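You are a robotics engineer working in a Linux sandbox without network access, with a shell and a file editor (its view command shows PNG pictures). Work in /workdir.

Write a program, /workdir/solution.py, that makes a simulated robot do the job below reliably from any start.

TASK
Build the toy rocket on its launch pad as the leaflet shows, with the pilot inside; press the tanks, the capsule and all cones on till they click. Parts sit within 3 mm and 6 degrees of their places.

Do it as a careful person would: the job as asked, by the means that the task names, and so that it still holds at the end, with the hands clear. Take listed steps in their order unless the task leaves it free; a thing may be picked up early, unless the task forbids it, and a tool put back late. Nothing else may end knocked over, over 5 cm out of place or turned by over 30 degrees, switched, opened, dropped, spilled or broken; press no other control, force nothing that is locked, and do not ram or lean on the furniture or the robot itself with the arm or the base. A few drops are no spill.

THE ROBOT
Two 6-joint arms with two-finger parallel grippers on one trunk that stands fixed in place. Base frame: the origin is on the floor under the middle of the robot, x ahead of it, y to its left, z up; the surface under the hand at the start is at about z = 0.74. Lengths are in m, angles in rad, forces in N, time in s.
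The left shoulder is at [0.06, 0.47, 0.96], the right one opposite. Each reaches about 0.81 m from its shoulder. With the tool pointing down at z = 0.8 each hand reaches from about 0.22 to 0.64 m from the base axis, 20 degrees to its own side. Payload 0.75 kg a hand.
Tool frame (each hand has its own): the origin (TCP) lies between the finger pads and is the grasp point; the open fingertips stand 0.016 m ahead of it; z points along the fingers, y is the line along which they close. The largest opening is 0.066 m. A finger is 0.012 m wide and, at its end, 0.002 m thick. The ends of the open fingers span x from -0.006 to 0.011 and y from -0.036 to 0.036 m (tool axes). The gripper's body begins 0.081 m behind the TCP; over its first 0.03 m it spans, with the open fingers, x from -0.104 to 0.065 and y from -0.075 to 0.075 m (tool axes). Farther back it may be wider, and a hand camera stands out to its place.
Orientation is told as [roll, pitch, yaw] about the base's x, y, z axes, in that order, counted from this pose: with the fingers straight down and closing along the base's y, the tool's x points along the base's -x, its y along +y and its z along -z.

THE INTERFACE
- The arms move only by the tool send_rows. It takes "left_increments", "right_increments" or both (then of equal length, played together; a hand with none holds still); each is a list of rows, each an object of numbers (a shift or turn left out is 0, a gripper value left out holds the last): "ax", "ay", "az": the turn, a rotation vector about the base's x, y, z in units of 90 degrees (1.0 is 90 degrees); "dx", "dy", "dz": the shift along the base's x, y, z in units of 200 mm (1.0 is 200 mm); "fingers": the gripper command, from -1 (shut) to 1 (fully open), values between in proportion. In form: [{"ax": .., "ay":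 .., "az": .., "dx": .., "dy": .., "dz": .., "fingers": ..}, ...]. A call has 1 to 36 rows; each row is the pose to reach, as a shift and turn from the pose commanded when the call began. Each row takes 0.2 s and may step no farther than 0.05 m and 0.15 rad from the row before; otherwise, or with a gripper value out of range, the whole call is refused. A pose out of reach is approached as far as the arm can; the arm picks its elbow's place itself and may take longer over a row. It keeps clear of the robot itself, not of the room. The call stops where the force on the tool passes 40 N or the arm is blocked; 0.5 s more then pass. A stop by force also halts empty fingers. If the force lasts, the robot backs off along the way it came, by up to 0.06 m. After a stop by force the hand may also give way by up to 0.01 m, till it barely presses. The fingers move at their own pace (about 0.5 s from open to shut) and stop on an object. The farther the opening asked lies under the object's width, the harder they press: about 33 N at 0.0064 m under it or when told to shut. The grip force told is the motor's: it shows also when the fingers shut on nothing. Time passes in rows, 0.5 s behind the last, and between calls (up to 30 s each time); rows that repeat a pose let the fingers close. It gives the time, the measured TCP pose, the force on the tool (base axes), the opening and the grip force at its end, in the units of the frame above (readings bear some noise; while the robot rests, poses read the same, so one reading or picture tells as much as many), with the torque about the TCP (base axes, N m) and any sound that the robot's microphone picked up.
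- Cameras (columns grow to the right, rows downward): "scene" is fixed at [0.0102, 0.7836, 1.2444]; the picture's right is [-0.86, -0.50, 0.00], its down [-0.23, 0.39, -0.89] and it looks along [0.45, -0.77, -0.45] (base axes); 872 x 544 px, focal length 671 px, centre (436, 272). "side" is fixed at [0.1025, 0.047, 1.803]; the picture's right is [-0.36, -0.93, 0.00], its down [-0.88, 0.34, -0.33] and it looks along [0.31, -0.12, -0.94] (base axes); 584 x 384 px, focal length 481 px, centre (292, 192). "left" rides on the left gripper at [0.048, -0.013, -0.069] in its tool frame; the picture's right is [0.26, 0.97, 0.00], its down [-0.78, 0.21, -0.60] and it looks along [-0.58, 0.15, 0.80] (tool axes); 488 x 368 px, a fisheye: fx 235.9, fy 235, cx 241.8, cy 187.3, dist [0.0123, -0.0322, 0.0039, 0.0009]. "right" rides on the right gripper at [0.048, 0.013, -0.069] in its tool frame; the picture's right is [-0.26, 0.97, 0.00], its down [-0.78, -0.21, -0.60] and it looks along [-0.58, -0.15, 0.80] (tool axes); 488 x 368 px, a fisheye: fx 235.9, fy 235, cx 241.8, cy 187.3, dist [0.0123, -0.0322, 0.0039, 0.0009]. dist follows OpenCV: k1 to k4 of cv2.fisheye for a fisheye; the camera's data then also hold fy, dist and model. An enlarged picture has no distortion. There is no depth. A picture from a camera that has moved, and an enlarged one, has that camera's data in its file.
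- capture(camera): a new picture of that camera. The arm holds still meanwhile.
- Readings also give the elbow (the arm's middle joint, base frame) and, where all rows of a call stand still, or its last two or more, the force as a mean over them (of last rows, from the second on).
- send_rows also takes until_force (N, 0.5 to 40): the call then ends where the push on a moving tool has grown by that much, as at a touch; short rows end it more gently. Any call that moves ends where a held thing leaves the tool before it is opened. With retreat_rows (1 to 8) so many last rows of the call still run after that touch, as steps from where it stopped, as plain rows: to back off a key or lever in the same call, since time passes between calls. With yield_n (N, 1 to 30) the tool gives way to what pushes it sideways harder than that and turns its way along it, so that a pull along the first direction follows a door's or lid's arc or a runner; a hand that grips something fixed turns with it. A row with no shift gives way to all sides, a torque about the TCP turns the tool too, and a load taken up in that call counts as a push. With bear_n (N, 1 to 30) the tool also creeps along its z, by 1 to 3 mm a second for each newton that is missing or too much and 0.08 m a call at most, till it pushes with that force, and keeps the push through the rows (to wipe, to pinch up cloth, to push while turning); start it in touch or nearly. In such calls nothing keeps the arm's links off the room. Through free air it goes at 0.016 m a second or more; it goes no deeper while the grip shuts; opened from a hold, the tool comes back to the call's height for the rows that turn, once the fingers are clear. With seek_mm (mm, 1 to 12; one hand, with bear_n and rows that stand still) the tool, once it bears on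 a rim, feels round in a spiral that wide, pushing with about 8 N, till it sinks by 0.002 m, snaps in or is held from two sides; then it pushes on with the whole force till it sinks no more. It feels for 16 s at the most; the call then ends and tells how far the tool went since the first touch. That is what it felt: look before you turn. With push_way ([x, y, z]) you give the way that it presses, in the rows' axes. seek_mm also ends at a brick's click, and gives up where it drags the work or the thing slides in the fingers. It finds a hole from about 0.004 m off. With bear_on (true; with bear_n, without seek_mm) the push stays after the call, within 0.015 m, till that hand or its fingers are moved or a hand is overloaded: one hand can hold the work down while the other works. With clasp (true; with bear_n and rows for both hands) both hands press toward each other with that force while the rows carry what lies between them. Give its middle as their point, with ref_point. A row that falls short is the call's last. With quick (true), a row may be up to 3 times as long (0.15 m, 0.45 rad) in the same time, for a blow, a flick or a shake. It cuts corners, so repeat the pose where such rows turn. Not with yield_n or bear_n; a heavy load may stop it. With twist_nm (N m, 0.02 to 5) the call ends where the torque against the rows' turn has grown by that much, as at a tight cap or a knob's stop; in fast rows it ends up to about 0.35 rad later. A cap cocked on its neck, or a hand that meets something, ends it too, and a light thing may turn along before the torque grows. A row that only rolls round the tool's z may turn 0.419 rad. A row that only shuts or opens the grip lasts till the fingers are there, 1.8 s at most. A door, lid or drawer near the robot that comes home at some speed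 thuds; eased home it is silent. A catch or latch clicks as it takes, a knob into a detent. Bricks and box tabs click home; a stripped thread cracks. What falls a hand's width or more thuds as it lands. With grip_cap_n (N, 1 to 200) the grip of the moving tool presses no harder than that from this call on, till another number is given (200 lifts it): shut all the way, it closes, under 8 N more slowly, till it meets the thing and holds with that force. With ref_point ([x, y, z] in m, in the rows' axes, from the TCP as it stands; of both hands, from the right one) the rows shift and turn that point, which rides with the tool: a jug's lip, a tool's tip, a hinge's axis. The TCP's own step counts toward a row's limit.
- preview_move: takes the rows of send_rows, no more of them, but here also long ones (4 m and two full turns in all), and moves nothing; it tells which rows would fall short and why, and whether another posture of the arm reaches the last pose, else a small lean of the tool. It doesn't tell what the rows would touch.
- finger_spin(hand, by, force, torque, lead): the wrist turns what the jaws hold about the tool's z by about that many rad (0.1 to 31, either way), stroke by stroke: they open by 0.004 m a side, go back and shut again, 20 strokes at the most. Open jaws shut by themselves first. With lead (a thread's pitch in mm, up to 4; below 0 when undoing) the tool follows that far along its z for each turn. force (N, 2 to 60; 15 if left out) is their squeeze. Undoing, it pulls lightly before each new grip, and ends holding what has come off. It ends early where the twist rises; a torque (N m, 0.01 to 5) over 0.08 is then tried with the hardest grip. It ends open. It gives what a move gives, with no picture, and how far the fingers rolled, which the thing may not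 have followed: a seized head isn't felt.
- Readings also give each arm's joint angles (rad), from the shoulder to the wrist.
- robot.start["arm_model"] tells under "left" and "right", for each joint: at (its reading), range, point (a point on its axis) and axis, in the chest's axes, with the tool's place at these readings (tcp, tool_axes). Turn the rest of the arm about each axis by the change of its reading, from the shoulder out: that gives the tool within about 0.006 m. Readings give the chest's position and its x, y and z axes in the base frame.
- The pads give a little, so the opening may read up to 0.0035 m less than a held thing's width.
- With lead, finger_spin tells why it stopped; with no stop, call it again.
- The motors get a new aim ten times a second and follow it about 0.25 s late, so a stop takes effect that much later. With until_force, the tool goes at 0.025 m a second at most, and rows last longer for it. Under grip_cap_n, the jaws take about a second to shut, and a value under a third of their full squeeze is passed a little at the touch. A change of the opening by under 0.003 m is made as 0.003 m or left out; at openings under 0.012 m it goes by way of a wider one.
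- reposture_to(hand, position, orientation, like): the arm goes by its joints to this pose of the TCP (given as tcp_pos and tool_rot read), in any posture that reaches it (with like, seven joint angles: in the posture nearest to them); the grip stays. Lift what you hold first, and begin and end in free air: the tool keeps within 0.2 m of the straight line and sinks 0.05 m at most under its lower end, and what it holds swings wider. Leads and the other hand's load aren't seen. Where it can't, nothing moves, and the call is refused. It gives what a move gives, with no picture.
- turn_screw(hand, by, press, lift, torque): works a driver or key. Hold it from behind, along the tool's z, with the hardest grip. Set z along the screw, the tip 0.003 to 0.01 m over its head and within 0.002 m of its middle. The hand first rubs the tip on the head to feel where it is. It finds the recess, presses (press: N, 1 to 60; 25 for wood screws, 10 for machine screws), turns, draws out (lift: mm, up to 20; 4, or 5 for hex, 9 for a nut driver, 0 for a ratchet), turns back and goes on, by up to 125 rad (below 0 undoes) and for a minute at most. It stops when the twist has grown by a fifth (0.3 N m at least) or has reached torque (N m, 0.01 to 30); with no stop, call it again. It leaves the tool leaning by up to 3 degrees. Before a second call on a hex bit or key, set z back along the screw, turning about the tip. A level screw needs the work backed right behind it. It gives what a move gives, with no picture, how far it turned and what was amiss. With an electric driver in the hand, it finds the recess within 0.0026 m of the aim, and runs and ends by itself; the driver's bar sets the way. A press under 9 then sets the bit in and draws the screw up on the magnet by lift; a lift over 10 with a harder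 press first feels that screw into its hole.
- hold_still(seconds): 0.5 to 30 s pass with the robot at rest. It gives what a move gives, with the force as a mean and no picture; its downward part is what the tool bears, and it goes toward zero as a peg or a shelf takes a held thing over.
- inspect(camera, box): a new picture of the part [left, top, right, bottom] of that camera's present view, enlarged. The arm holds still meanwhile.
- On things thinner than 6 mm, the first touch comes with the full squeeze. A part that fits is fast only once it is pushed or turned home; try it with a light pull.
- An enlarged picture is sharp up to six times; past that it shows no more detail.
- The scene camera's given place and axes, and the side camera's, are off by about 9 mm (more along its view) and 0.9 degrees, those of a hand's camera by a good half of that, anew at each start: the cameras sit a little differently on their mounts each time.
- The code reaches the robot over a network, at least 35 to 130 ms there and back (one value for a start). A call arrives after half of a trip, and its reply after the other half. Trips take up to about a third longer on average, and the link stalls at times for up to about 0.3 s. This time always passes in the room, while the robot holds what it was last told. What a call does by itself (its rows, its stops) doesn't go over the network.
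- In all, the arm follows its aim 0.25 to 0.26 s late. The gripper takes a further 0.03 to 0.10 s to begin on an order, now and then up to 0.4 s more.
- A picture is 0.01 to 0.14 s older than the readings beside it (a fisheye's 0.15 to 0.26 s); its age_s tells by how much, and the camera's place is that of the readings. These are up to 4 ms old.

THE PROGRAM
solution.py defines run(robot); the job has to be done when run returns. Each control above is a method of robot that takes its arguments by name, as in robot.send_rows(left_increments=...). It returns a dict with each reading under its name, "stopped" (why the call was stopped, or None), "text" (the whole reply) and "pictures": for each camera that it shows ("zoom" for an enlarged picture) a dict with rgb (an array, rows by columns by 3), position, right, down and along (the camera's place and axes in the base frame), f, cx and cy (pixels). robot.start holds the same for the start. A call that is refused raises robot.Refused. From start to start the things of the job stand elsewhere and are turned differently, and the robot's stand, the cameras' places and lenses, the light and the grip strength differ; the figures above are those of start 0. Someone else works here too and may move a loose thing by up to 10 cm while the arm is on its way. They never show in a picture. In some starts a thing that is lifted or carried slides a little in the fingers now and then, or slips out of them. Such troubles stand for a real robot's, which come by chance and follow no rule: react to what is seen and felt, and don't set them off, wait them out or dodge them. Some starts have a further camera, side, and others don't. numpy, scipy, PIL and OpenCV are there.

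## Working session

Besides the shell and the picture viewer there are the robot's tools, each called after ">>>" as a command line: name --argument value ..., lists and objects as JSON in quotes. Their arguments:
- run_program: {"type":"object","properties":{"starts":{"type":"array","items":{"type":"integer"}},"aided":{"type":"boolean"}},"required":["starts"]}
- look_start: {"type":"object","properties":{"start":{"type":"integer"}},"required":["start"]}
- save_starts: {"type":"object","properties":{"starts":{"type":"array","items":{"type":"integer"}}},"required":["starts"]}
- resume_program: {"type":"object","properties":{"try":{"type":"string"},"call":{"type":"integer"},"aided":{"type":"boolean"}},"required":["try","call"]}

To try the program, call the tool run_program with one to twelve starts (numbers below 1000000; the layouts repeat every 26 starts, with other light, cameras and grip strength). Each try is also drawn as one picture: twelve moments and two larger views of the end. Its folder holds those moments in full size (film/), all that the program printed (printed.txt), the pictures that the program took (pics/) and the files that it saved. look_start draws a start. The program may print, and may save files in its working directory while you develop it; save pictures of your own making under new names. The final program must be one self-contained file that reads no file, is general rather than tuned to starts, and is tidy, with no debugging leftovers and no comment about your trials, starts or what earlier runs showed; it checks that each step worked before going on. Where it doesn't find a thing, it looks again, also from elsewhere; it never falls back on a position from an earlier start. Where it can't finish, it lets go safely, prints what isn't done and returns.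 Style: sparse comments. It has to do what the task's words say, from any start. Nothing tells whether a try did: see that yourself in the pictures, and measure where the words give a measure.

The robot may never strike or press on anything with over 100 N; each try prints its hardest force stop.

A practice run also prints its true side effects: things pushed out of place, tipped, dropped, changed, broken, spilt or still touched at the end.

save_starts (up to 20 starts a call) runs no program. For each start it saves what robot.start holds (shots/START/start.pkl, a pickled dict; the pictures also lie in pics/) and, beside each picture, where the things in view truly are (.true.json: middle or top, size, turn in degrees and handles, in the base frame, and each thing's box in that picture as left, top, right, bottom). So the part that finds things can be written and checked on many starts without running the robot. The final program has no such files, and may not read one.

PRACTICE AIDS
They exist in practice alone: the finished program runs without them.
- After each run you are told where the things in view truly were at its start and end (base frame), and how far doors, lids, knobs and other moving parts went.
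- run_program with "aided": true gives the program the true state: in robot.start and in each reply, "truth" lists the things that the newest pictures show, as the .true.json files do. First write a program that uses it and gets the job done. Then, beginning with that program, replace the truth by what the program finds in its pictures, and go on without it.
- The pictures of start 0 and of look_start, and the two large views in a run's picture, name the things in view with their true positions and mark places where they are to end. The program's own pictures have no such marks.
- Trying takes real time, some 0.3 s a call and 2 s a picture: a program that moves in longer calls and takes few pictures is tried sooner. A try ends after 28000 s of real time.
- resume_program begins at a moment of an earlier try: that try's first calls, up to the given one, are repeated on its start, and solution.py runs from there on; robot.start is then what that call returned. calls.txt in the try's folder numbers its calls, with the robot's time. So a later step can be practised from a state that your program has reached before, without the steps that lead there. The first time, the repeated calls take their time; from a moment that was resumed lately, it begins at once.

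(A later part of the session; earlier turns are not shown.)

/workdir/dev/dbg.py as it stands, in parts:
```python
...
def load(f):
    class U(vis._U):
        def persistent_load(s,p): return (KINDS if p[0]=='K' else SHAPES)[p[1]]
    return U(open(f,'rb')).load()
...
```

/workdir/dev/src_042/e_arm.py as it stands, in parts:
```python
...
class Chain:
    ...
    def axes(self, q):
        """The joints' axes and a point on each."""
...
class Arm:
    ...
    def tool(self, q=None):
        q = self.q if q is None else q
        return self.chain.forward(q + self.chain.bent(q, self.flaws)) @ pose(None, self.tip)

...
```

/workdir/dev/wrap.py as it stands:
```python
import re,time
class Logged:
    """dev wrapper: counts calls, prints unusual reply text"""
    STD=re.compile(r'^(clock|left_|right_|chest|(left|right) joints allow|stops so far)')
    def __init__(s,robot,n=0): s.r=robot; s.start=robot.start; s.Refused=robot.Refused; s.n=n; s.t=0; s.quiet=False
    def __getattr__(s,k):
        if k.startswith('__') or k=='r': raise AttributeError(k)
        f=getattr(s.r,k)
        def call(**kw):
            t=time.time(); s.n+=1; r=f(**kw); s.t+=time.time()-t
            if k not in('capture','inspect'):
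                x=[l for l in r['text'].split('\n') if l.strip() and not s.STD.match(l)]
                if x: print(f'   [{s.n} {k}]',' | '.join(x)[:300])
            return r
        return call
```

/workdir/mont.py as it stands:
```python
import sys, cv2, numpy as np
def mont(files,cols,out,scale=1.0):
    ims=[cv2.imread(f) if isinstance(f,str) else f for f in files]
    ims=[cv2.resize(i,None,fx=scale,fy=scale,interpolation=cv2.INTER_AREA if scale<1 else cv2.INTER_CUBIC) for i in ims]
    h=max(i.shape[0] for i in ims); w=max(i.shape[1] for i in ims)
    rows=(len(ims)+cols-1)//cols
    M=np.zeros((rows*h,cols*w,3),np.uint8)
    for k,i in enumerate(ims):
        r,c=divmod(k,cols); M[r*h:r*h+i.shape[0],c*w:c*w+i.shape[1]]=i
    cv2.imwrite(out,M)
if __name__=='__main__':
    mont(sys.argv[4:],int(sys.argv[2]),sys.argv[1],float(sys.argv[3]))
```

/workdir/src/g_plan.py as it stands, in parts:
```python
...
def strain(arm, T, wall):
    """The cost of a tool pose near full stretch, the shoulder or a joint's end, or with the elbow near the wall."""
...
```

```bash
cd /workdir; ls runs/044_start17 | head -20; grep -v "^       [0-9]" runs/044_start17/log.txt | tail -40 | cut -c1-260; tail -30 runs/044_start17/calls.txt | cut -c1-220; echo ------; grep -v "^       [0-9]" runs/044_start18/log.txt | tail -90 | cut -c1-260
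```

```text
calls.txt
ck_34.pkl
ck_45.pkl
ck_78.pkl
film
film.png
lag.txt
log.txt
ov
pics
printed.txt
solution.py
       guess 90 [0.312 0.07  0.766] ['0.62/460', '0.62/562', '0.66/384'] 326
     STUDY tail [0.31  0.07  0.766] 90 ['0.75', '0.66', '0.72']
     spare 2.7 0.052000000000000005 usual 103.4 [[0.243, 0.245, -0.938, 0.336], [0.667, 0.66, 0.345, 0.06], [0.704, -0.71, -0.003, 0.766]]
     sight tail 0.77 [ 0.2 -0.3  0.1 -0.3 -0.  -0. ]
     sight tail 0.75 [-0.2  0.2 -0.1  0.1 -0.1  0. ]
     miss [-0.7 -0.8 -0.1] True
     sight tail 0.68 [-0.1 -0.  -0.2 -0.   0.  -0. ]
     sunk [ 2.1 -0.2 -0.7]
     width 51.0 of 52
     sight tail 0.68 [-0.4  0.3  0.8  0.1  0.  -0.1]
     sight tail 0.71 [-0.4  2.   0.6  0.4  0.2  0.8]
     sight tail 0.73 [0.4 0.  0.1 0.  0.2 0.2]
     miss [ 0.2  0.8 -0.1] True
     sight tail 0.68 [ 0.5  0.6  1.1  0.1 -0.   0.1]
     sunk [ 1.9 -0.3  1.5]
     width 49.7 of 52
   [207 send_rows] left hand out of reach, approached as far as the arm can: row 3 (row 3: the arm would meet the robot's body; short by 0.004 m and 0.0 rad) | the left forearm leant on something, up to 10 N
   [208 send_rows] left hand out of reach, approached as far as the arm can: row 1 (row 1: the arm would meet the robot's body; short by 0.01 m and 0.017 rad) | the left forearm leant on something, up to 8 N
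Trouble: the left arm does not get there.
   [209 send_rows] the left forearm leant on something, up to 7 N
   [210 send_rows] the left forearm leant on something, up to 7 N
Trouble: reposture_to was refused: it found no way there; nothing moved.
   [212 send_rows] the left forearm leant on something, up to 7 N
   [213 send_rows] the left forearm leant on something, up to 7 N
Trouble: reposture_to was refused: it found no way there; nothing moved.
   [215 send_rows] the left forearm leant on something, up to 6 N
   [216 send_rows] the left forearm leant on something, up to 6 N
Trouble: reposture_to was refused: it found no way there; nothing moved.
   [218 send_rows] the left forearm leant on something, up to 6 N
   [219 send_rows] the left forearm leant on something, up to 7 N
Trouble: reposture_to was refused: it found no way there; nothing moved.
Traceback (most recent call last):
  File "solution.py", line 32, in run
    job.persist(job.add,kind); save(job,kind.name)
    ~~~~~~~~~~~^^^^^^^^^^^^^^
  File "/workdir/src/h_job.py", line 709, in persist
    raise Trouble(last)
vis.Trouble: reposture_to was refused: it found no way there; nothing moved

   [221 send_rows] the left forearm leant on something, up to 10 N
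195 494.7 s send_rows
196 494.8 s inspect
197 497.0 s send_rows
198 497.1 s inspect
199 498.5 s send_rows
200 499.7 s send_rows
201 500.9 s send_rows
202 502.1 s send_rows
203 503.3 s send_rows
204 503.5 s inspect
205 505.2 s send_rows
206 506.2 s send_rows
207 507.5 s send_rows
208 508.3 s send_rows
209 509.1 s send_rows
210 510.1 s send_rows
211 511.0 s send_rows
212 512.0 s send_rows
213 513.0 s send_rows
214 514.0 s send_rows
215 514.9 s send_rows
216 515.9 s send_rows
217 523.8 s send_rows
218 528.2 s send_rows
219 529.0 s reposture_to
220 533.5 s send_rows
221 534.3 s send_rows
222 535.3 s send_rows
223 537.4 s send_rows
224 542.6 s send_rows
------
     miss [-14.4   1.9  -3.9] True
     sight fin 0.60 [ 0.  -0.4  0.3 -0.2 -0.3 -0.1]
     miss [-13.5   3.9  -3.8] True
     sight fin 0.60 [-0.2 -0.2  0.1 -0.  -0.1  0. ]
     miss [-12.9   3.7  -3. ] True
     sight fin 0.60 [ 0.2  0.2 -0.2  0.   0.1 -0. ]
     sunk [-35.1   3.5 -22.8]
Trouble: the fingers do not get round the fin.
     spare 118.5 0.023 usual 246.6 [[-0.722, 0.044, -0.69, 0.484], [0.689, -0.049, -0.724, 0.103], [-0.065, -0.998, 0.005, 0.759]]
     present 3.2 3.2 0
     sight fin 0.52 [-0.5 -1.2  0.8 -0.4 -0.4 -0. ]
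     sight fin 0.53 [ 0.   0.2  0.1  0.   0.1 -0.1]
     sight fin 0.53 [-0.2 -0.4 -0.3 -0.1  0.   0.1]
     sight fin 0.53 [-0.1  0.2  0.1 -0.   0.  -0. ]
     sight fin 0.49 [-0.  -0.3  0.3 -0.  -0.1 -0.1]
     miss [ 39.2  26.2 -16.3] True
     sight fin 0.51 [-0.1  0.   0.1  0.  -0.   0. ]
     miss [ 42.6  28.6 -11.1] True
     sight fin 0.51 [ 0.4  0.1 -0.5 -0.  -0.   0. ]
     miss [ 36.6  25.  -16.9] True
     sight fin 0.55 [-0.2 -0.  -1.3  0.   0.1 -0. ]
     miss [ 42.9  28.7 -11.9] True
     sight fin 0.54 [0.2 0.1 1.1 0.2 0.2 0. ]
     sunk [ 35.6  26.8 -32. ]
Trouble: the fingers do not get round the fin.
     spare 119.4 0.023 usual 244.0 [[-0.721, 0.048, -0.692, 0.483], [0.69, -0.053, -0.722, 0.102], [-0.071, -0.997, 0.005, 0.759]]
     present 3.2 3.2 0
     sight fin 0.60 [-0.1  0.6 -0.4 -0.2 -0.   0.2]
     sight fin 0.60 [ 0.  -0.   0.1 -0.2 -0.2 -0. ]
     sight fin 0.60 [-0.2 -0.2  0.1  0.   0.1  0. ]
     sight fin 0.60 [ 0.2  0.2 -0.1 -0.  -0.  -0. ]
     sight fin 0.62 [ 0.1 -0.1  0.4 -0.  -0.2  0. ]
     miss [ 5.4  5.6 -3.6] True
     sight fin 0.62 [-0.1  0.1 -0.4  0.1  0.1 -0. ]
     miss [ 4.   3.9 -6.1] True
     sight fin 0.61 [ 0.  -0.2  0.4 -0.1 -0.2  0. ]
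     miss [ 5.9  5.8 -3.6] True
     sight fin 0.64 [-1.5 -1.3 -2.9 -0.3  0.1  0.1]
     miss [ 0.8  2.9 -6.8] True
     sight fin 0.61 [ 1.1  1.2  2.8  0.3 -0.2 -0.1]
     sunk [-11.7   4.5 -25.6]
Trouble: the fingers do not get round the fin.
     spare 116.5 0.023 usual 244.2 [[-0.722, 0.059, -0.689, 0.483], [0.687, -0.058, -0.725, 0.102], [-0.083, -0.997, 0.001, 0.759]]
     present 3.2 3.2 0
     sight fin 0.62 [ 0.4  1.1 -0.6  0.4  0.8  0.1]
     sight fin 0.61 [ 0.3  0.2  0.1  0.1  0.1 -0. ]
     miss [-14.4  -1.5  -6.3] True
     sight fin 0.63 [-0.   0.  -0.3  0.2  0.3 -0. ]
     miss [-13.5   2.   -4.6] True
     sight fin 0.62 [ 0.2  0.1 -0.  -0.1 -0.  -0. ]
     miss [-13.5   2.8  -4. ] True
     sight fin 0.60 [ 0.  -0.2  0.  -0.1 -0.1 -0. ]
     miss [-13.1   3.5  -2.9] True
     sight fin 0.63 [-0.  -0.1 -0.2  0.   0.   0. ]
     sunk [-35.9   3.  -21.7]
Trouble: the fingers do not get round the fin.
     spare 124.5 0.023 usual 247.1 [[-0.723, 0.041, -0.69, 0.483], [0.688, -0.048, -0.724, 0.103], [-0.063, -0.998, 0.007, 0.758]]
     present 3.2 3.2 0
     sight fin 0.53 [-0.5 -1.5  0.9 -0.4 -0.4 -0.1]
     sight fin 0.54 [ 0.   0.  -0.1  0.  -0.1 -0. ]
     sight fin 0.54 [ 0.1  0.2 -0.3 -0.  -0.  -0. ]
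     sight fin 0.55 [-0.1 -0.2 -0.1  0.   0.   0. ]
     sight fin 0.51 [-0.   0.   0.5  0.2  0.1 -0. ]
     miss [ 43.9  28.8 -10.9] True
     sight fin 0.49 [-0.1 -0.2  0.3 -0.2 -0.3 -0. ]
     miss [ 39.1  26.9 -15.9] True
     sight fin 0.50 [ 0.2 -0.  -0.  -0.1 -0.2  0. ]
     miss [ 41.2  27.5 -11.3] True
     sight fin 0.51 [-0.1  0.  -0.2  0.1  0.1  0. ]
     miss [ 37.   26.1 -17.7] True
     sight fin 0.59 [ 0.5  1.3 -0.2  0.4  0.3  0.9]
     sunk [ 39.   26.9 -18.3]
     sight fin 0.57 [ 0.3 -0.   0.1  0.1 -0.1 -0. ]
     miss [ 37.5  27.7 -17.7] False
     sight fin 0.56 [-2.1  0.9 -1.   0.1 -0.7  1.1]
     miss [ 36.2  24.7 -18.7] False
     sight fin 0.62 [-0.8 -1.   0.9 -0.1  0.5  1.4]
     miss [ 33.5  24.6 -16. ] False
     sight fin 0.62 [-3.5 -1.8 -0.2 -0.2 -0.1  0.4]
     miss [ 31.   24.8 -15.6] False
     width 0.0 of 23
Trouble: the fingers did not close on the fin.
Traceback (most recent call last):
  File "solution.py", line 32, in run
    job.persist(job.add,kind); save(job,kind.name)
    ~~~~~~~~~~~^^^^^^^^^^^^^^
  File "/workdir/src/h_job.py", line 709, in persist
    raise Trouble(last)
vis.Trouble: the fingers did not close on the fin
```

```bash
cd /workdir; cat dev/dbg.py; cat dev/vis.py | head -40; cat dev/t_meet3.py
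```

```text
"""dev only: logging hooks and checkpoints"""
import vis
from vis import *
from wrap import Logged
import traceback,resource
ST={'robot':None,'k':0,'ov':True,'last':{}}
_fit=vis.fit
def fit_(view,shape,T,stiffness,others=(),reaches=(16,8,4,3),start=None):
    f=_fit(view,shape,T,stiffness,others,reaches,start); f.shape=shape; f.others=others
    L=view.__dict__.setdefault('fits',{}); key=id(shape)
    if key not in L or f.score>L[key].score-0.03 or len(reaches)==2: L[key]=f
    return f
vis.fit=fit_
_look=Arm.look
def flush():
    v=ST.pop('view',None)
    if v is None or not getattr(v,'fits',None) or not ST['ov']: return
    fs=list(v.fits.values()); v.fits={}
    im=draw(v,[(f.shape,v.C@f.T) for f in fs],k=1.5,others=[(v.hand[0],v.C@v.hand[1])])
    cv2.putText(im,f"{v.n} "+' '.join(f'{f.score:.2f}' for f in fs),(5,20),0,0.7,(0,255,255),2)
    os.makedirs('ov',exist_ok=True); cv2.imwrite(f'ov/{v.n:04d}.jpg',im)
    pickle.dump((v.picture|{'rgb':None},v.pose,v.hand[1],v.width,v.arm.gain,[(next((k for k,s in SHAPES.items() if s is f.shape),'rocket'),f.T) for f in fs],[(k.name,T) for k,T in ST['job'].built]),open(f'ov/{v.n:04d}.pkl','wb'))
def look(self,*a,**k):
    flush(); v=_look(self,*a,**k); v.n=self.robot.n; ST['view']=v; return v
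Arm.look=look
def save(job,tag):
    robot=ST['robot']; flush()
    keep=[(a.robot,a.lens.colours,a.lens.rgb) for a in job.arms.values()]
    for a in job.arms.values(): a.robot=a.lens.colours=a.lens.rgb=None
    class P(pickle.Pickler):
        def persistent_id(s,o):
            if isinstance(o,Kind): return ('K',o.name)
            if isinstance(o,Shape):
                for k,v in SHAPES.items():
                    if v is o: return ('S',k)
    bd=job.backdrop,job.veers; job.backdrop=job.veers={}
    P(open(f'ck_{robot.n}.pkl','wb')).dump(job); job.backdrop,job.veers=bd
    for a,k in zip(job.arms.values(),keep): a.robot,a.lens.colours,a.lens.rgb=k
    print(f'== {tag} call {robot.n} cpu {time.process_time():.0f} wall {time.time()-ST["t0"]:.0f} mem {resource.getrusage(0).ru_maxrss>>10}',flush=True)
def load(f):
    class U(vis._U):
        def persistent_load(s,p): return (KINDS if p[0]=='K' else SHAPES)[p[1]]
    return U(open(f,'rb')).load()
def begin(robot):
    ST['t0']=time.time()
    if 'arm_model' in robot.start and robot.start['clock']==0:
        robot=Logged(robot); job=Job(robot); fresh=True
    else:
        fs=[f for f in glob.glob('/workdir/runs/*/ck_*.pkl') if os.path.getmtime(f)>time.time()-12*3600]
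        want=open('/workdir/dev/resume.txt').read().split()
        f=f'/workdir/runs/{want[0]}/ck_{want[1]}.pkl'
        robot=Logged(robot,int(want[1])); job=load(f); fresh=False
        for a in job.arms.values(): a.robot=robot
    ST['robot']=robot; ST['job']=job
    return job,fresh
def reload_view(run,n):
    pic,P,tool,w,gain,fits,built=unpickle(f'/workdir/runs/{run}/ov/{n:04d}.pkl')
    if True:
        fs=sorted(glob.glob(f'/workdir/runs/{run}/pics/*.json'),key=lambda f:norm(np.array(json.load(open(f))['position'])-pic['position'])+abs(json.load(open(f))['f']-pic['f'])); f=[fs[0][:-4]+'png']
    pic['rgb']=cv2.imread(f[0])[...,::-1].copy(); v=View(pic,gain); v.pose=P; v.C=inv(P); v.hand=(fingers(w),tool); v.width=w
    rocket=Shape(Placed(SHAPES['pad'],np.eye(4)),*(Placed(SHAPES[k],T) for k,T in built))
    return v,dict(fits),rocket

def pack(v): return (v.picture,v.arm.gain,v.pose,v.hand[1],v.width,v.arm.side)
def unpack(p):
    pic,g,P,tool,w,side=p; v=View(pic,g); v.pose=P; v.C=inv(P); v.hand=(fingers(w),tool); v.width=w; v.side=side; return v
_play=Arm.play
def play(self,qs,*a,**k):
    q0=self.q; a0=self.aim
    try: _play(self,qs,*a,**k)
    finally:
        with open('lag.txt','a') as f: print(self.robot.n,self.sign,*np.r_[q0,(qs[-3] if len(qs)>2 else a0),self.aim,self.q,self.force,self.width].round(5),file=f)
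Arm.play=play
import os,pickle,sys,time,glob,json
for _p in sorted(glob.glob(os.environ.get('SRC','/workdir/src')+'/*.py')): exec(compile(open(_p).read(),_p,'exec'))
np.set_printoptions(precision=4,suppress=True,linewidth=200,legacy='1.25')
def draw(view,bodies,k=2,others=(),gamma=0.7):
    im=cv2.resize(np.clip(255*(view.rgb/255)**gamma,0,255).astype('u1')[...,::-1],None,fx=k,fy=k,interpolation=cv2.INTER_CUBIC).copy()
    for i,(s,T) in enumerate(bodies):
        l=Outline(view,s,T,[b for j,b in enumerate(bodies) if j!=i]+list(others),pixels=5)
        for p,st in zip(l.uv,l.strong):
            cv2.circle(im,tuple(np.round(((p+0.5)*k-0.5)*16).astype(int)),12,(0,255,0) if st else (255,0,255),-1,cv2.LINE_AA,4)
    return im
sys.path.insert(0,'/workdir')
from mont import mont
U6=np.array([1e3]*3+[1/DEG]*3)
class _U(pickle.Unpickler):
    def find_class(s,m,n): return globals()[n] if n in globals() and m in('vis','solution','__main__','program') else super().find_class(m,n)
def unpickle(f): return _U(open(f,'rb')).load()
def review(picture,arm,q,width):
    v=View(picture,arm.gain); v.arm,v.q,v.width=arm,q,width; return arm.placed(v)
class Landmark: pass
from dbg import *
job=load('/workdir/runs/041_start5/ck_449.pkl')
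pts=hand_points(OPEN)
for name,lie in (('cone',110),('pilot',90),('booster',90),('nose',112),('bell',105),('bell',180),('capsule',90),('adapter',180),('oxygen',90),('oxygen',180),('yoke',180),('fuel',90),('tail',90)):
  kind=KINDS[name]; seat=dict(STEPS)[name][0]
  arm=job.arms[kind.side]; taker=job.other(arm)
  for yaw in (0,90,180):
    T=shifted(resting(kind.shape,about_z(yaw*DEG)@rot([lie*DEG,0,0])),[.38,.2*arm.sign,TABLE]); part=Part(kind,T,kind.side); job.loose=[]; ter=job.terrain()
    t=time.time(); c,by,S=best_spare(arm,kind,SPARE_HOLDS.get(name,[kind]),T,ter,[]); part.by,part.hold=by,inv(S)
    G,M=best_meeting(arm,taker,part,job.pad.T@seat,ter)
    path=[inv(M)@shifted(M@G,h*UP) for h in (0,.012,.024,.04)]
    print(name,lie,yaw,f'{time.time()-t:.0f}s cost {c:.1f} S.z',S[:3,2].round(2),'G.z',G[:3,2].round(2),'cross',round(abs(S[:3,1]@G[:3,1]),2),'clash',np.round(clashes(by,S,kind,path),1),'giver',round(effort(arm,M@S,-.03,ter,pts),1),'taker',round(effort(taker,M@G,.08,ter,pts),1))
```

```bash
cd /workdir; awk '$1>=186 && $1<=211' runs/044_start17/lag.txt | cut -c1-260; python - <<'E'
import sys; sys.path.insert(0,'/workdir/dev')
from dbg import *
job=load('/workdir/runs/044_start17/ck_78.pkl')
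L=np.loadtxt('/workdir/runs/044_start17/lag.txt')
for r in L[(L[:,0]>=186)&(L[:,0]<=211)]:
    arm=job.arms['left' if r[1]>0 else 'right']
    q=r[20:26]; aim=r[14:20]
    T=arm.tool(q); ax,pv=arm.chain.axes(q)
    print(int(r[0]),arm.side,'q',q.round(2),'tcp',T[:3,3].round(3),'z',T[:3,2].round(2),'elbow',pv[2].round(3),'wrist',pv[3].round(3),'aimwrist',arm.chain.axes(aim)[1][3].round(3), 'strain',round(strain(arm,T,job.wall),1))
print(arm.chain.limits,arm.chain.upper,arm.chain.fore,arm.chain.hand)
E
ls runs/044_start17/film
```

```text
186 1 -0.70669 0.88715 1.28924 -0.70504 1.37222 0.04267 -0.71419 0.88501 1.27676 -0.71619 1.36812 0.04774 -0.71691 0.89214 1.27225 -0.71767 1.36467 0.04754 -0.71058 0.89541 1.28458 -0.71028 1.36403 0.04356 -4.6 4.2 4.0 0.0656
187 1 -0.71058 0.89541 1.28458 -0.71028 1.36403 0.04356 -0.71962 0.89932 1.26762 -0.71914 1.36128 0.04731 -0.72233 0.90655 1.26286 -0.72061 1.35796 0.04703 -0.71658 0.91017 1.27083 -0.71225 1.35954 0.04292 -4.3 4.3 5.3 0.0656
189 1 -0.71658 0.91017 1.27083 -0.71225 1.35954 0.04292 -0.72233 0.90655 1.26286 -0.72061 1.35796 0.04703 -0.72233 0.90655 1.26286 -0.72061 1.35796 0.04703 -0.71672 0.91418 1.26828 -0.71675 1.35965 0.04614 -4.9 5.1 4.6 0.051
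190 1 -0.71672 0.91418 1.26828 -0.71675 1.35965 0.04614 -0.71672 0.82938 1.27404 -0.71043 1.39406 0.01497 -0.71672 0.80618 1.27539 -0.70848 1.41136 0.00167 -0.71616 0.84524 1.27152 -0.70576 1.41031 0.00649 6.5 -6.4 -5.5 0.051
193 1 -0.71616 0.84524 1.27152 -0.70576 1.41031 0.00649 -1.2722 0.76292 1.75592 2.47082 1.52539 0.56824 -1.2722 0.76292 1.75592 2.47082 1.52539 0.56824 -1.27958 0.79859 1.75468 2.46198 1.5206 0.57141 -0.2 -6.4 -6.8 0.051
194 -1 0.5832 -0.35824 2.06188 -0.04551 1.27631 0.63024 0.87505 0.06887 1.52084 0.27926 1.04416 -0.34681 0.888 0.11777 1.45654 0.31171 1.03443 -0.44012 0.88526 0.13032 1.47167 0.30626 1.0344 -0.43921 -5.2 -6.3 -2.7 0.0656
195 -1 0.88526 0.13032 1.47167 0.30626 1.0344 -0.43921 0.88441 0.1164 1.58584 0.33824 0.89837 -0.48817 0.88273 0.12144 1.58944 0.34131 0.89071 -0.49359 0.89228 0.1323 1.5841 0.33104 0.89812 -0.48735 0.1 0.8 2.6 0.0656
197 -1 0.89228 0.1323 1.5841 0.33104 0.89812 -0.48735 0.87592 0.13645 1.64674 0.38033 0.82413 -0.54172 0.87424 0.14149 1.65034 0.384 0.81662 -0.5478 0.88332 0.15185 1.64574 0.37461 0.825 -0.5423 -0.5 1.6 3.5 0.0656
199 -1 0.88332 0.15185 1.64574 0.37461 0.825 -0.5423 0.87445 0.14364 1.65769 0.38664 0.8076 -0.5517 0.87466 0.14588 1.66494 0.38935 0.7986 -0.55566 0.88215 0.15941 1.6567 0.38238 0.80857 -0.55438 -0.3 1.1 2.7 0.0656
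200 -1 0.88215 0.15941 1.6567 0.38238 0.80857 -0.55438 0.87487 0.14821 1.67209 0.39212 0.78963 -0.55968 0.87508 0.15063 1.67913 0.39496 0.78068 -0.56376 0.88231 0.16368 1.67395 0.38954 0.78822 -0.56423 0.1 2.7 3.7 0.0656
201 -1 0.88231 0.16368 1.67395 0.38954 0.78822 -0.56423 0.87529 0.15314 1.68606 0.39788 0.77175 -0.56791 0.87549 0.15574 1.69289 0.40087 0.76284 -0.57212 0.88153 0.16888 1.68664 0.39811 0.77232 -0.57415 -0.5 1.3 4.1 0.0656
202 -1 0.88153 0.16888 1.68664 0.39811 0.77232 -0.57415 0.8757 0.15843 1.69961 0.40394 0.75396 -0.5764 0.87591 0.16121 1.70623 0.40709 0.7451 -0.58075 0.88125 0.17343 1.70114 0.40554 0.75491 -0.58736 0.2 0.8 4.0 0.0656
203 -1 0.88125 0.17343 1.70114 0.40554 0.75491 -0.58736 0.87612 0.16407 1.71275 0.41031 0.73627 -0.58518 0.87633 0.16703 1.71917 0.41363 0.72746 -0.58968 0.88141 0.17928 1.71794 0.41141 0.72821 -0.59299 0.0 0.9 3.3 0.0656
205 -1 0.88141 0.17928 1.71794 0.41141 0.72821 -0.59299 0.87633 0.16703 1.71917 0.41363 0.72746 -0.58968 0.87633 0.16703 1.71917 0.41363 0.72746 -0.58968 0.88054 0.17944 1.71898 0.41554 0.72853 -0.59465 -2.1 -1.5 1.9 0.0497
206 1 -1.27958 0.79859 1.75468 2.46198 1.5206 0.57141 -1.2722 0.76292 1.75592 2.47082 1.52539 0.56824 -1.2722 0.76292 1.75592 2.47082 1.52539 0.56824 -1.27599 0.79268 1.75966 2.46858 1.51913 0.56988 1.4 -2.6 -3.8 0.0659
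207 1 -1.27599 0.79268 1.75966 2.46858 1.51913 0.56988 -1.34024 0.77002 1.87425 2.40882 1.64553 0.5201 -1.37651 0.78247 1.92461 2.37592 1.70633 0.49682 -1.35043 0.78917 1.90599 2.38 1.68591 0.50424 3.1 -6.0 0.7 0.0659
208 1 -1.35043 0.78917 1.90599 2.38 1.68591 0.50424 -0.57556 -0.37402 2.06161 0.0355 1.27781 -0.60222 -1.35107 0.78891 1.90644 2.37766 1.68722 0.5041 -1.35107 0.78891 1.90644 2.37766 1.68722 0.5041 1.9 -4.2 0.8 0.0659
209 -1 0.88054 0.17944 1.71898 0.41554 0.72853 -0.59465 0.87633 0.16703 1.71917 0.41363 0.72746 -0.58968 0.87633 0.16703 1.71917 0.41363 0.72746 -0.58968 0.88041 0.18176 1.71946 0.4154 0.73387 -0.59558 -2.1 -0.6 1.2 0.0497
210 1 -1.35107 0.78891 1.90644 2.37766 1.68722 0.5041 -1.35107 0.78891 1.90644 2.37766 1.68722 0.5041 -1.35107 0.78891 1.90644 2.37766 1.68722 0.5041 -1.35061 0.78896 1.90764 2.38237 1.68806 0.50347 2.4 -3.5 2.1 0.0659
186 left q [-0.71  0.9   1.28 -0.71  1.36  0.04] tcp [0.322 0.075 0.779] z [-0.62 -0.24 -0.75] elbow [0.266 0.293 1.101] wrist [0.452 0.133 0.929] aimwrist [0.452 0.129 0.934] strain 0.3
187 left q [-0.72  0.91  1.27 -0.71  1.36  0.04] tcp [0.321 0.071 0.775] z [-0.62 -0.24 -0.75] elbow [0.266 0.29  1.097] wrist [0.452 0.129 0.925] aimwrist [0.451 0.126 0.929] strain 0.5
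189 left q [-0.72  0.91  1.27 -0.72  1.36  0.05] tcp [0.321 0.07  0.774] z [-0.62 -0.24 -0.75] elbow [0.267 0.29  1.096] wrist [0.452 0.129 0.924] aimwrist [0.451 0.126 0.929] strain 0.6
190 left q [-0.72  0.85  1.27 -0.71  1.41  0.01] tcp [0.323 0.07  0.808] z [-0.62 -0.24 -0.75] elbow [0.259 0.297 1.114] wrist [0.452 0.128 0.959] aimwrist [0.452 0.129 0.978] strain 0.1
193 left q [-1.28  0.8   1.75  2.46  1.52  0.57] tcp [ 0.32  -0.043  0.96 ] z [ 0.74 -0.52  0.43] elbow [0.134 0.224 1.127] wrist [0.181 0.065 0.877] aimwrist [0.185 0.064 0.892] strain 1.6
194 right q [ 0.89  0.13  1.47  0.31  1.03 -0.44] tcp [ 0.329 -0.055  1.066] z [ 0.11  0.49 -0.86] elbow [ 0.122 -0.394  1.25 ] wrist [ 0.312 -0.162  1.24 ] aimwrist [ 0.309 -0.164  1.25 ] strain 0.1
195 right q [ 0.89  0.13  1.58  0.33  0.9  -0.49] tcp [ 0.327 -0.051  1.034] z [ 0.12  0.51 -0.85] elbow [ 0.122 -0.393  1.25 ] wrist [ 0.308 -0.162  1.206] aimwrist [ 0.309 -0.167  1.209] strain 0.1
197 right q [ 0.88  0.15  1.65  0.37  0.82 -0.54] tcp [ 0.328 -0.051  1.009] z [ 0.1   0.52 -0.85] elbow [ 0.126 -0.389  1.248] wrist [ 0.312 -0.163  1.18 ] aimwrist [ 0.313 -0.168  1.183] strain 0.1
199 right q [ 0.88  0.16  1.66  0.38  0.81 -0.55] tcp [ 0.329 -0.05   1.003] z [ 0.1   0.52 -0.85] elbow [ 0.128 -0.388  1.247] wrist [ 0.313 -0.163  1.174] aimwrist [ 0.313 -0.168  1.177] strain 0.1
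200 right q [ 0.88  0.16  1.67  0.39  0.79 -0.56] tcp [ 0.329 -0.051  0.996] z [ 0.1   0.52 -0.85] elbow [ 0.128 -0.387  1.246] wrist [ 0.312 -0.163  1.167] aimwrist [ 0.312 -0.168  1.171] strain 0.1
201 right q [ 0.88  0.17  1.69  0.4   0.77 -0.57] tcp [ 0.328 -0.051  0.991] z [ 0.1   0.52 -0.85] elbow [ 0.129 -0.386  1.246] wrist [ 0.313 -0.164  1.161] aimwrist [ 0.312 -0.168  1.165] strain 0.1
202 right q [ 0.88  0.17  1.7   0.41  0.75 -0.59] tcp [ 0.328 -0.051  0.985] z [ 0.1   0.52 -0.85] elbow [ 0.13  -0.385  1.245] wrist [ 0.312 -0.164  1.156] aimwrist [ 0.312 -0.167  1.159] strain 0.1
203 right q [ 0.88  0.18  1.72  0.41  0.73 -0.59] tcp [ 0.329 -0.051  0.978] z [ 0.11  0.53 -0.84] elbow [ 0.131 -0.384  1.245] wrist [ 0.312 -0.164  1.148] aimwrist [ 0.312 -0.167  1.153] strain 0.1
205 right q [ 0.88  0.18  1.72  0.42  0.73 -0.59] tcp [ 0.329 -0.051  0.978] z [ 0.1   0.53 -0.84] elbow [ 0.131 -0.384  1.245] wrist [ 0.312 -0.164  1.148] aimwrist [ 0.312 -0.167  1.153] strain 0.1
206 left q [-1.28  0.79  1.76  2.47  1.52  0.57] tcp [ 0.321 -0.042  0.962] z [ 0.74 -0.52  0.43] elbow [0.134 0.226 1.128] wrist [0.183 0.066 0.879] aimwrist [0.185 0.064 0.892] strain 1.6
207 left q [-1.35  0.79  1.91  2.38  1.69  0.5 ] tcp [ 0.285 -0.006  0.947] z [ 0.74 -0.49  0.45] elbow [0.116 0.221 1.129] wrist [0.144 0.095 0.858] aimwrist [0.133 0.097 0.859] strain 1.5
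208 left q [-1.35  0.79  1.91  2.38  1.69  0.5 ] tcp [ 0.285 -0.006  0.947] z [ 0.75 -0.49  0.45] elbow [0.116 0.221 1.129] wrist [0.144 0.095 0.859] aimwrist [0.144 0.095 0.859] strain 1.5
209 right q [ 0.88  0.18  1.72  0.42  0.73 -0.6 ] tcp [ 0.328 -0.052  0.976] z [ 0.1   0.52 -0.85] elbow [ 0.132 -0.383  1.244] wrist [ 0.313 -0.164  1.147] aimwrist [ 0.312 -0.167  1.153] strain 0.1
210 left q [-1.35  0.79  1.91  2.38  1.69  0.5 ] tcp [ 0.284 -0.006  0.947] z [ 0.74 -0.49  0.45] elbow [0.116 0.221 1.129] wrist [0.144 0.095 0.858] aimwrist [0.144 0.095 0.859] strain 1.5
[[-3.0543  3.0543]
 [-1.8151  1.2217]
 [ 0.0349  3.1067]
 [-3.0543  3.0543]
 [-1.8326  2.1991]
 [-3.0543  3.0543]] 0.30584479724199987 0.29994114422666324 0.19976110732572544
00_0s.png
01_22s.png
02_44s.png
03_93s.png
04_114s.png
05_143s.png
06_161s.png
07_190s.png
08_289s.png
09_348s.png
10_462s.png
11_543s.png
```

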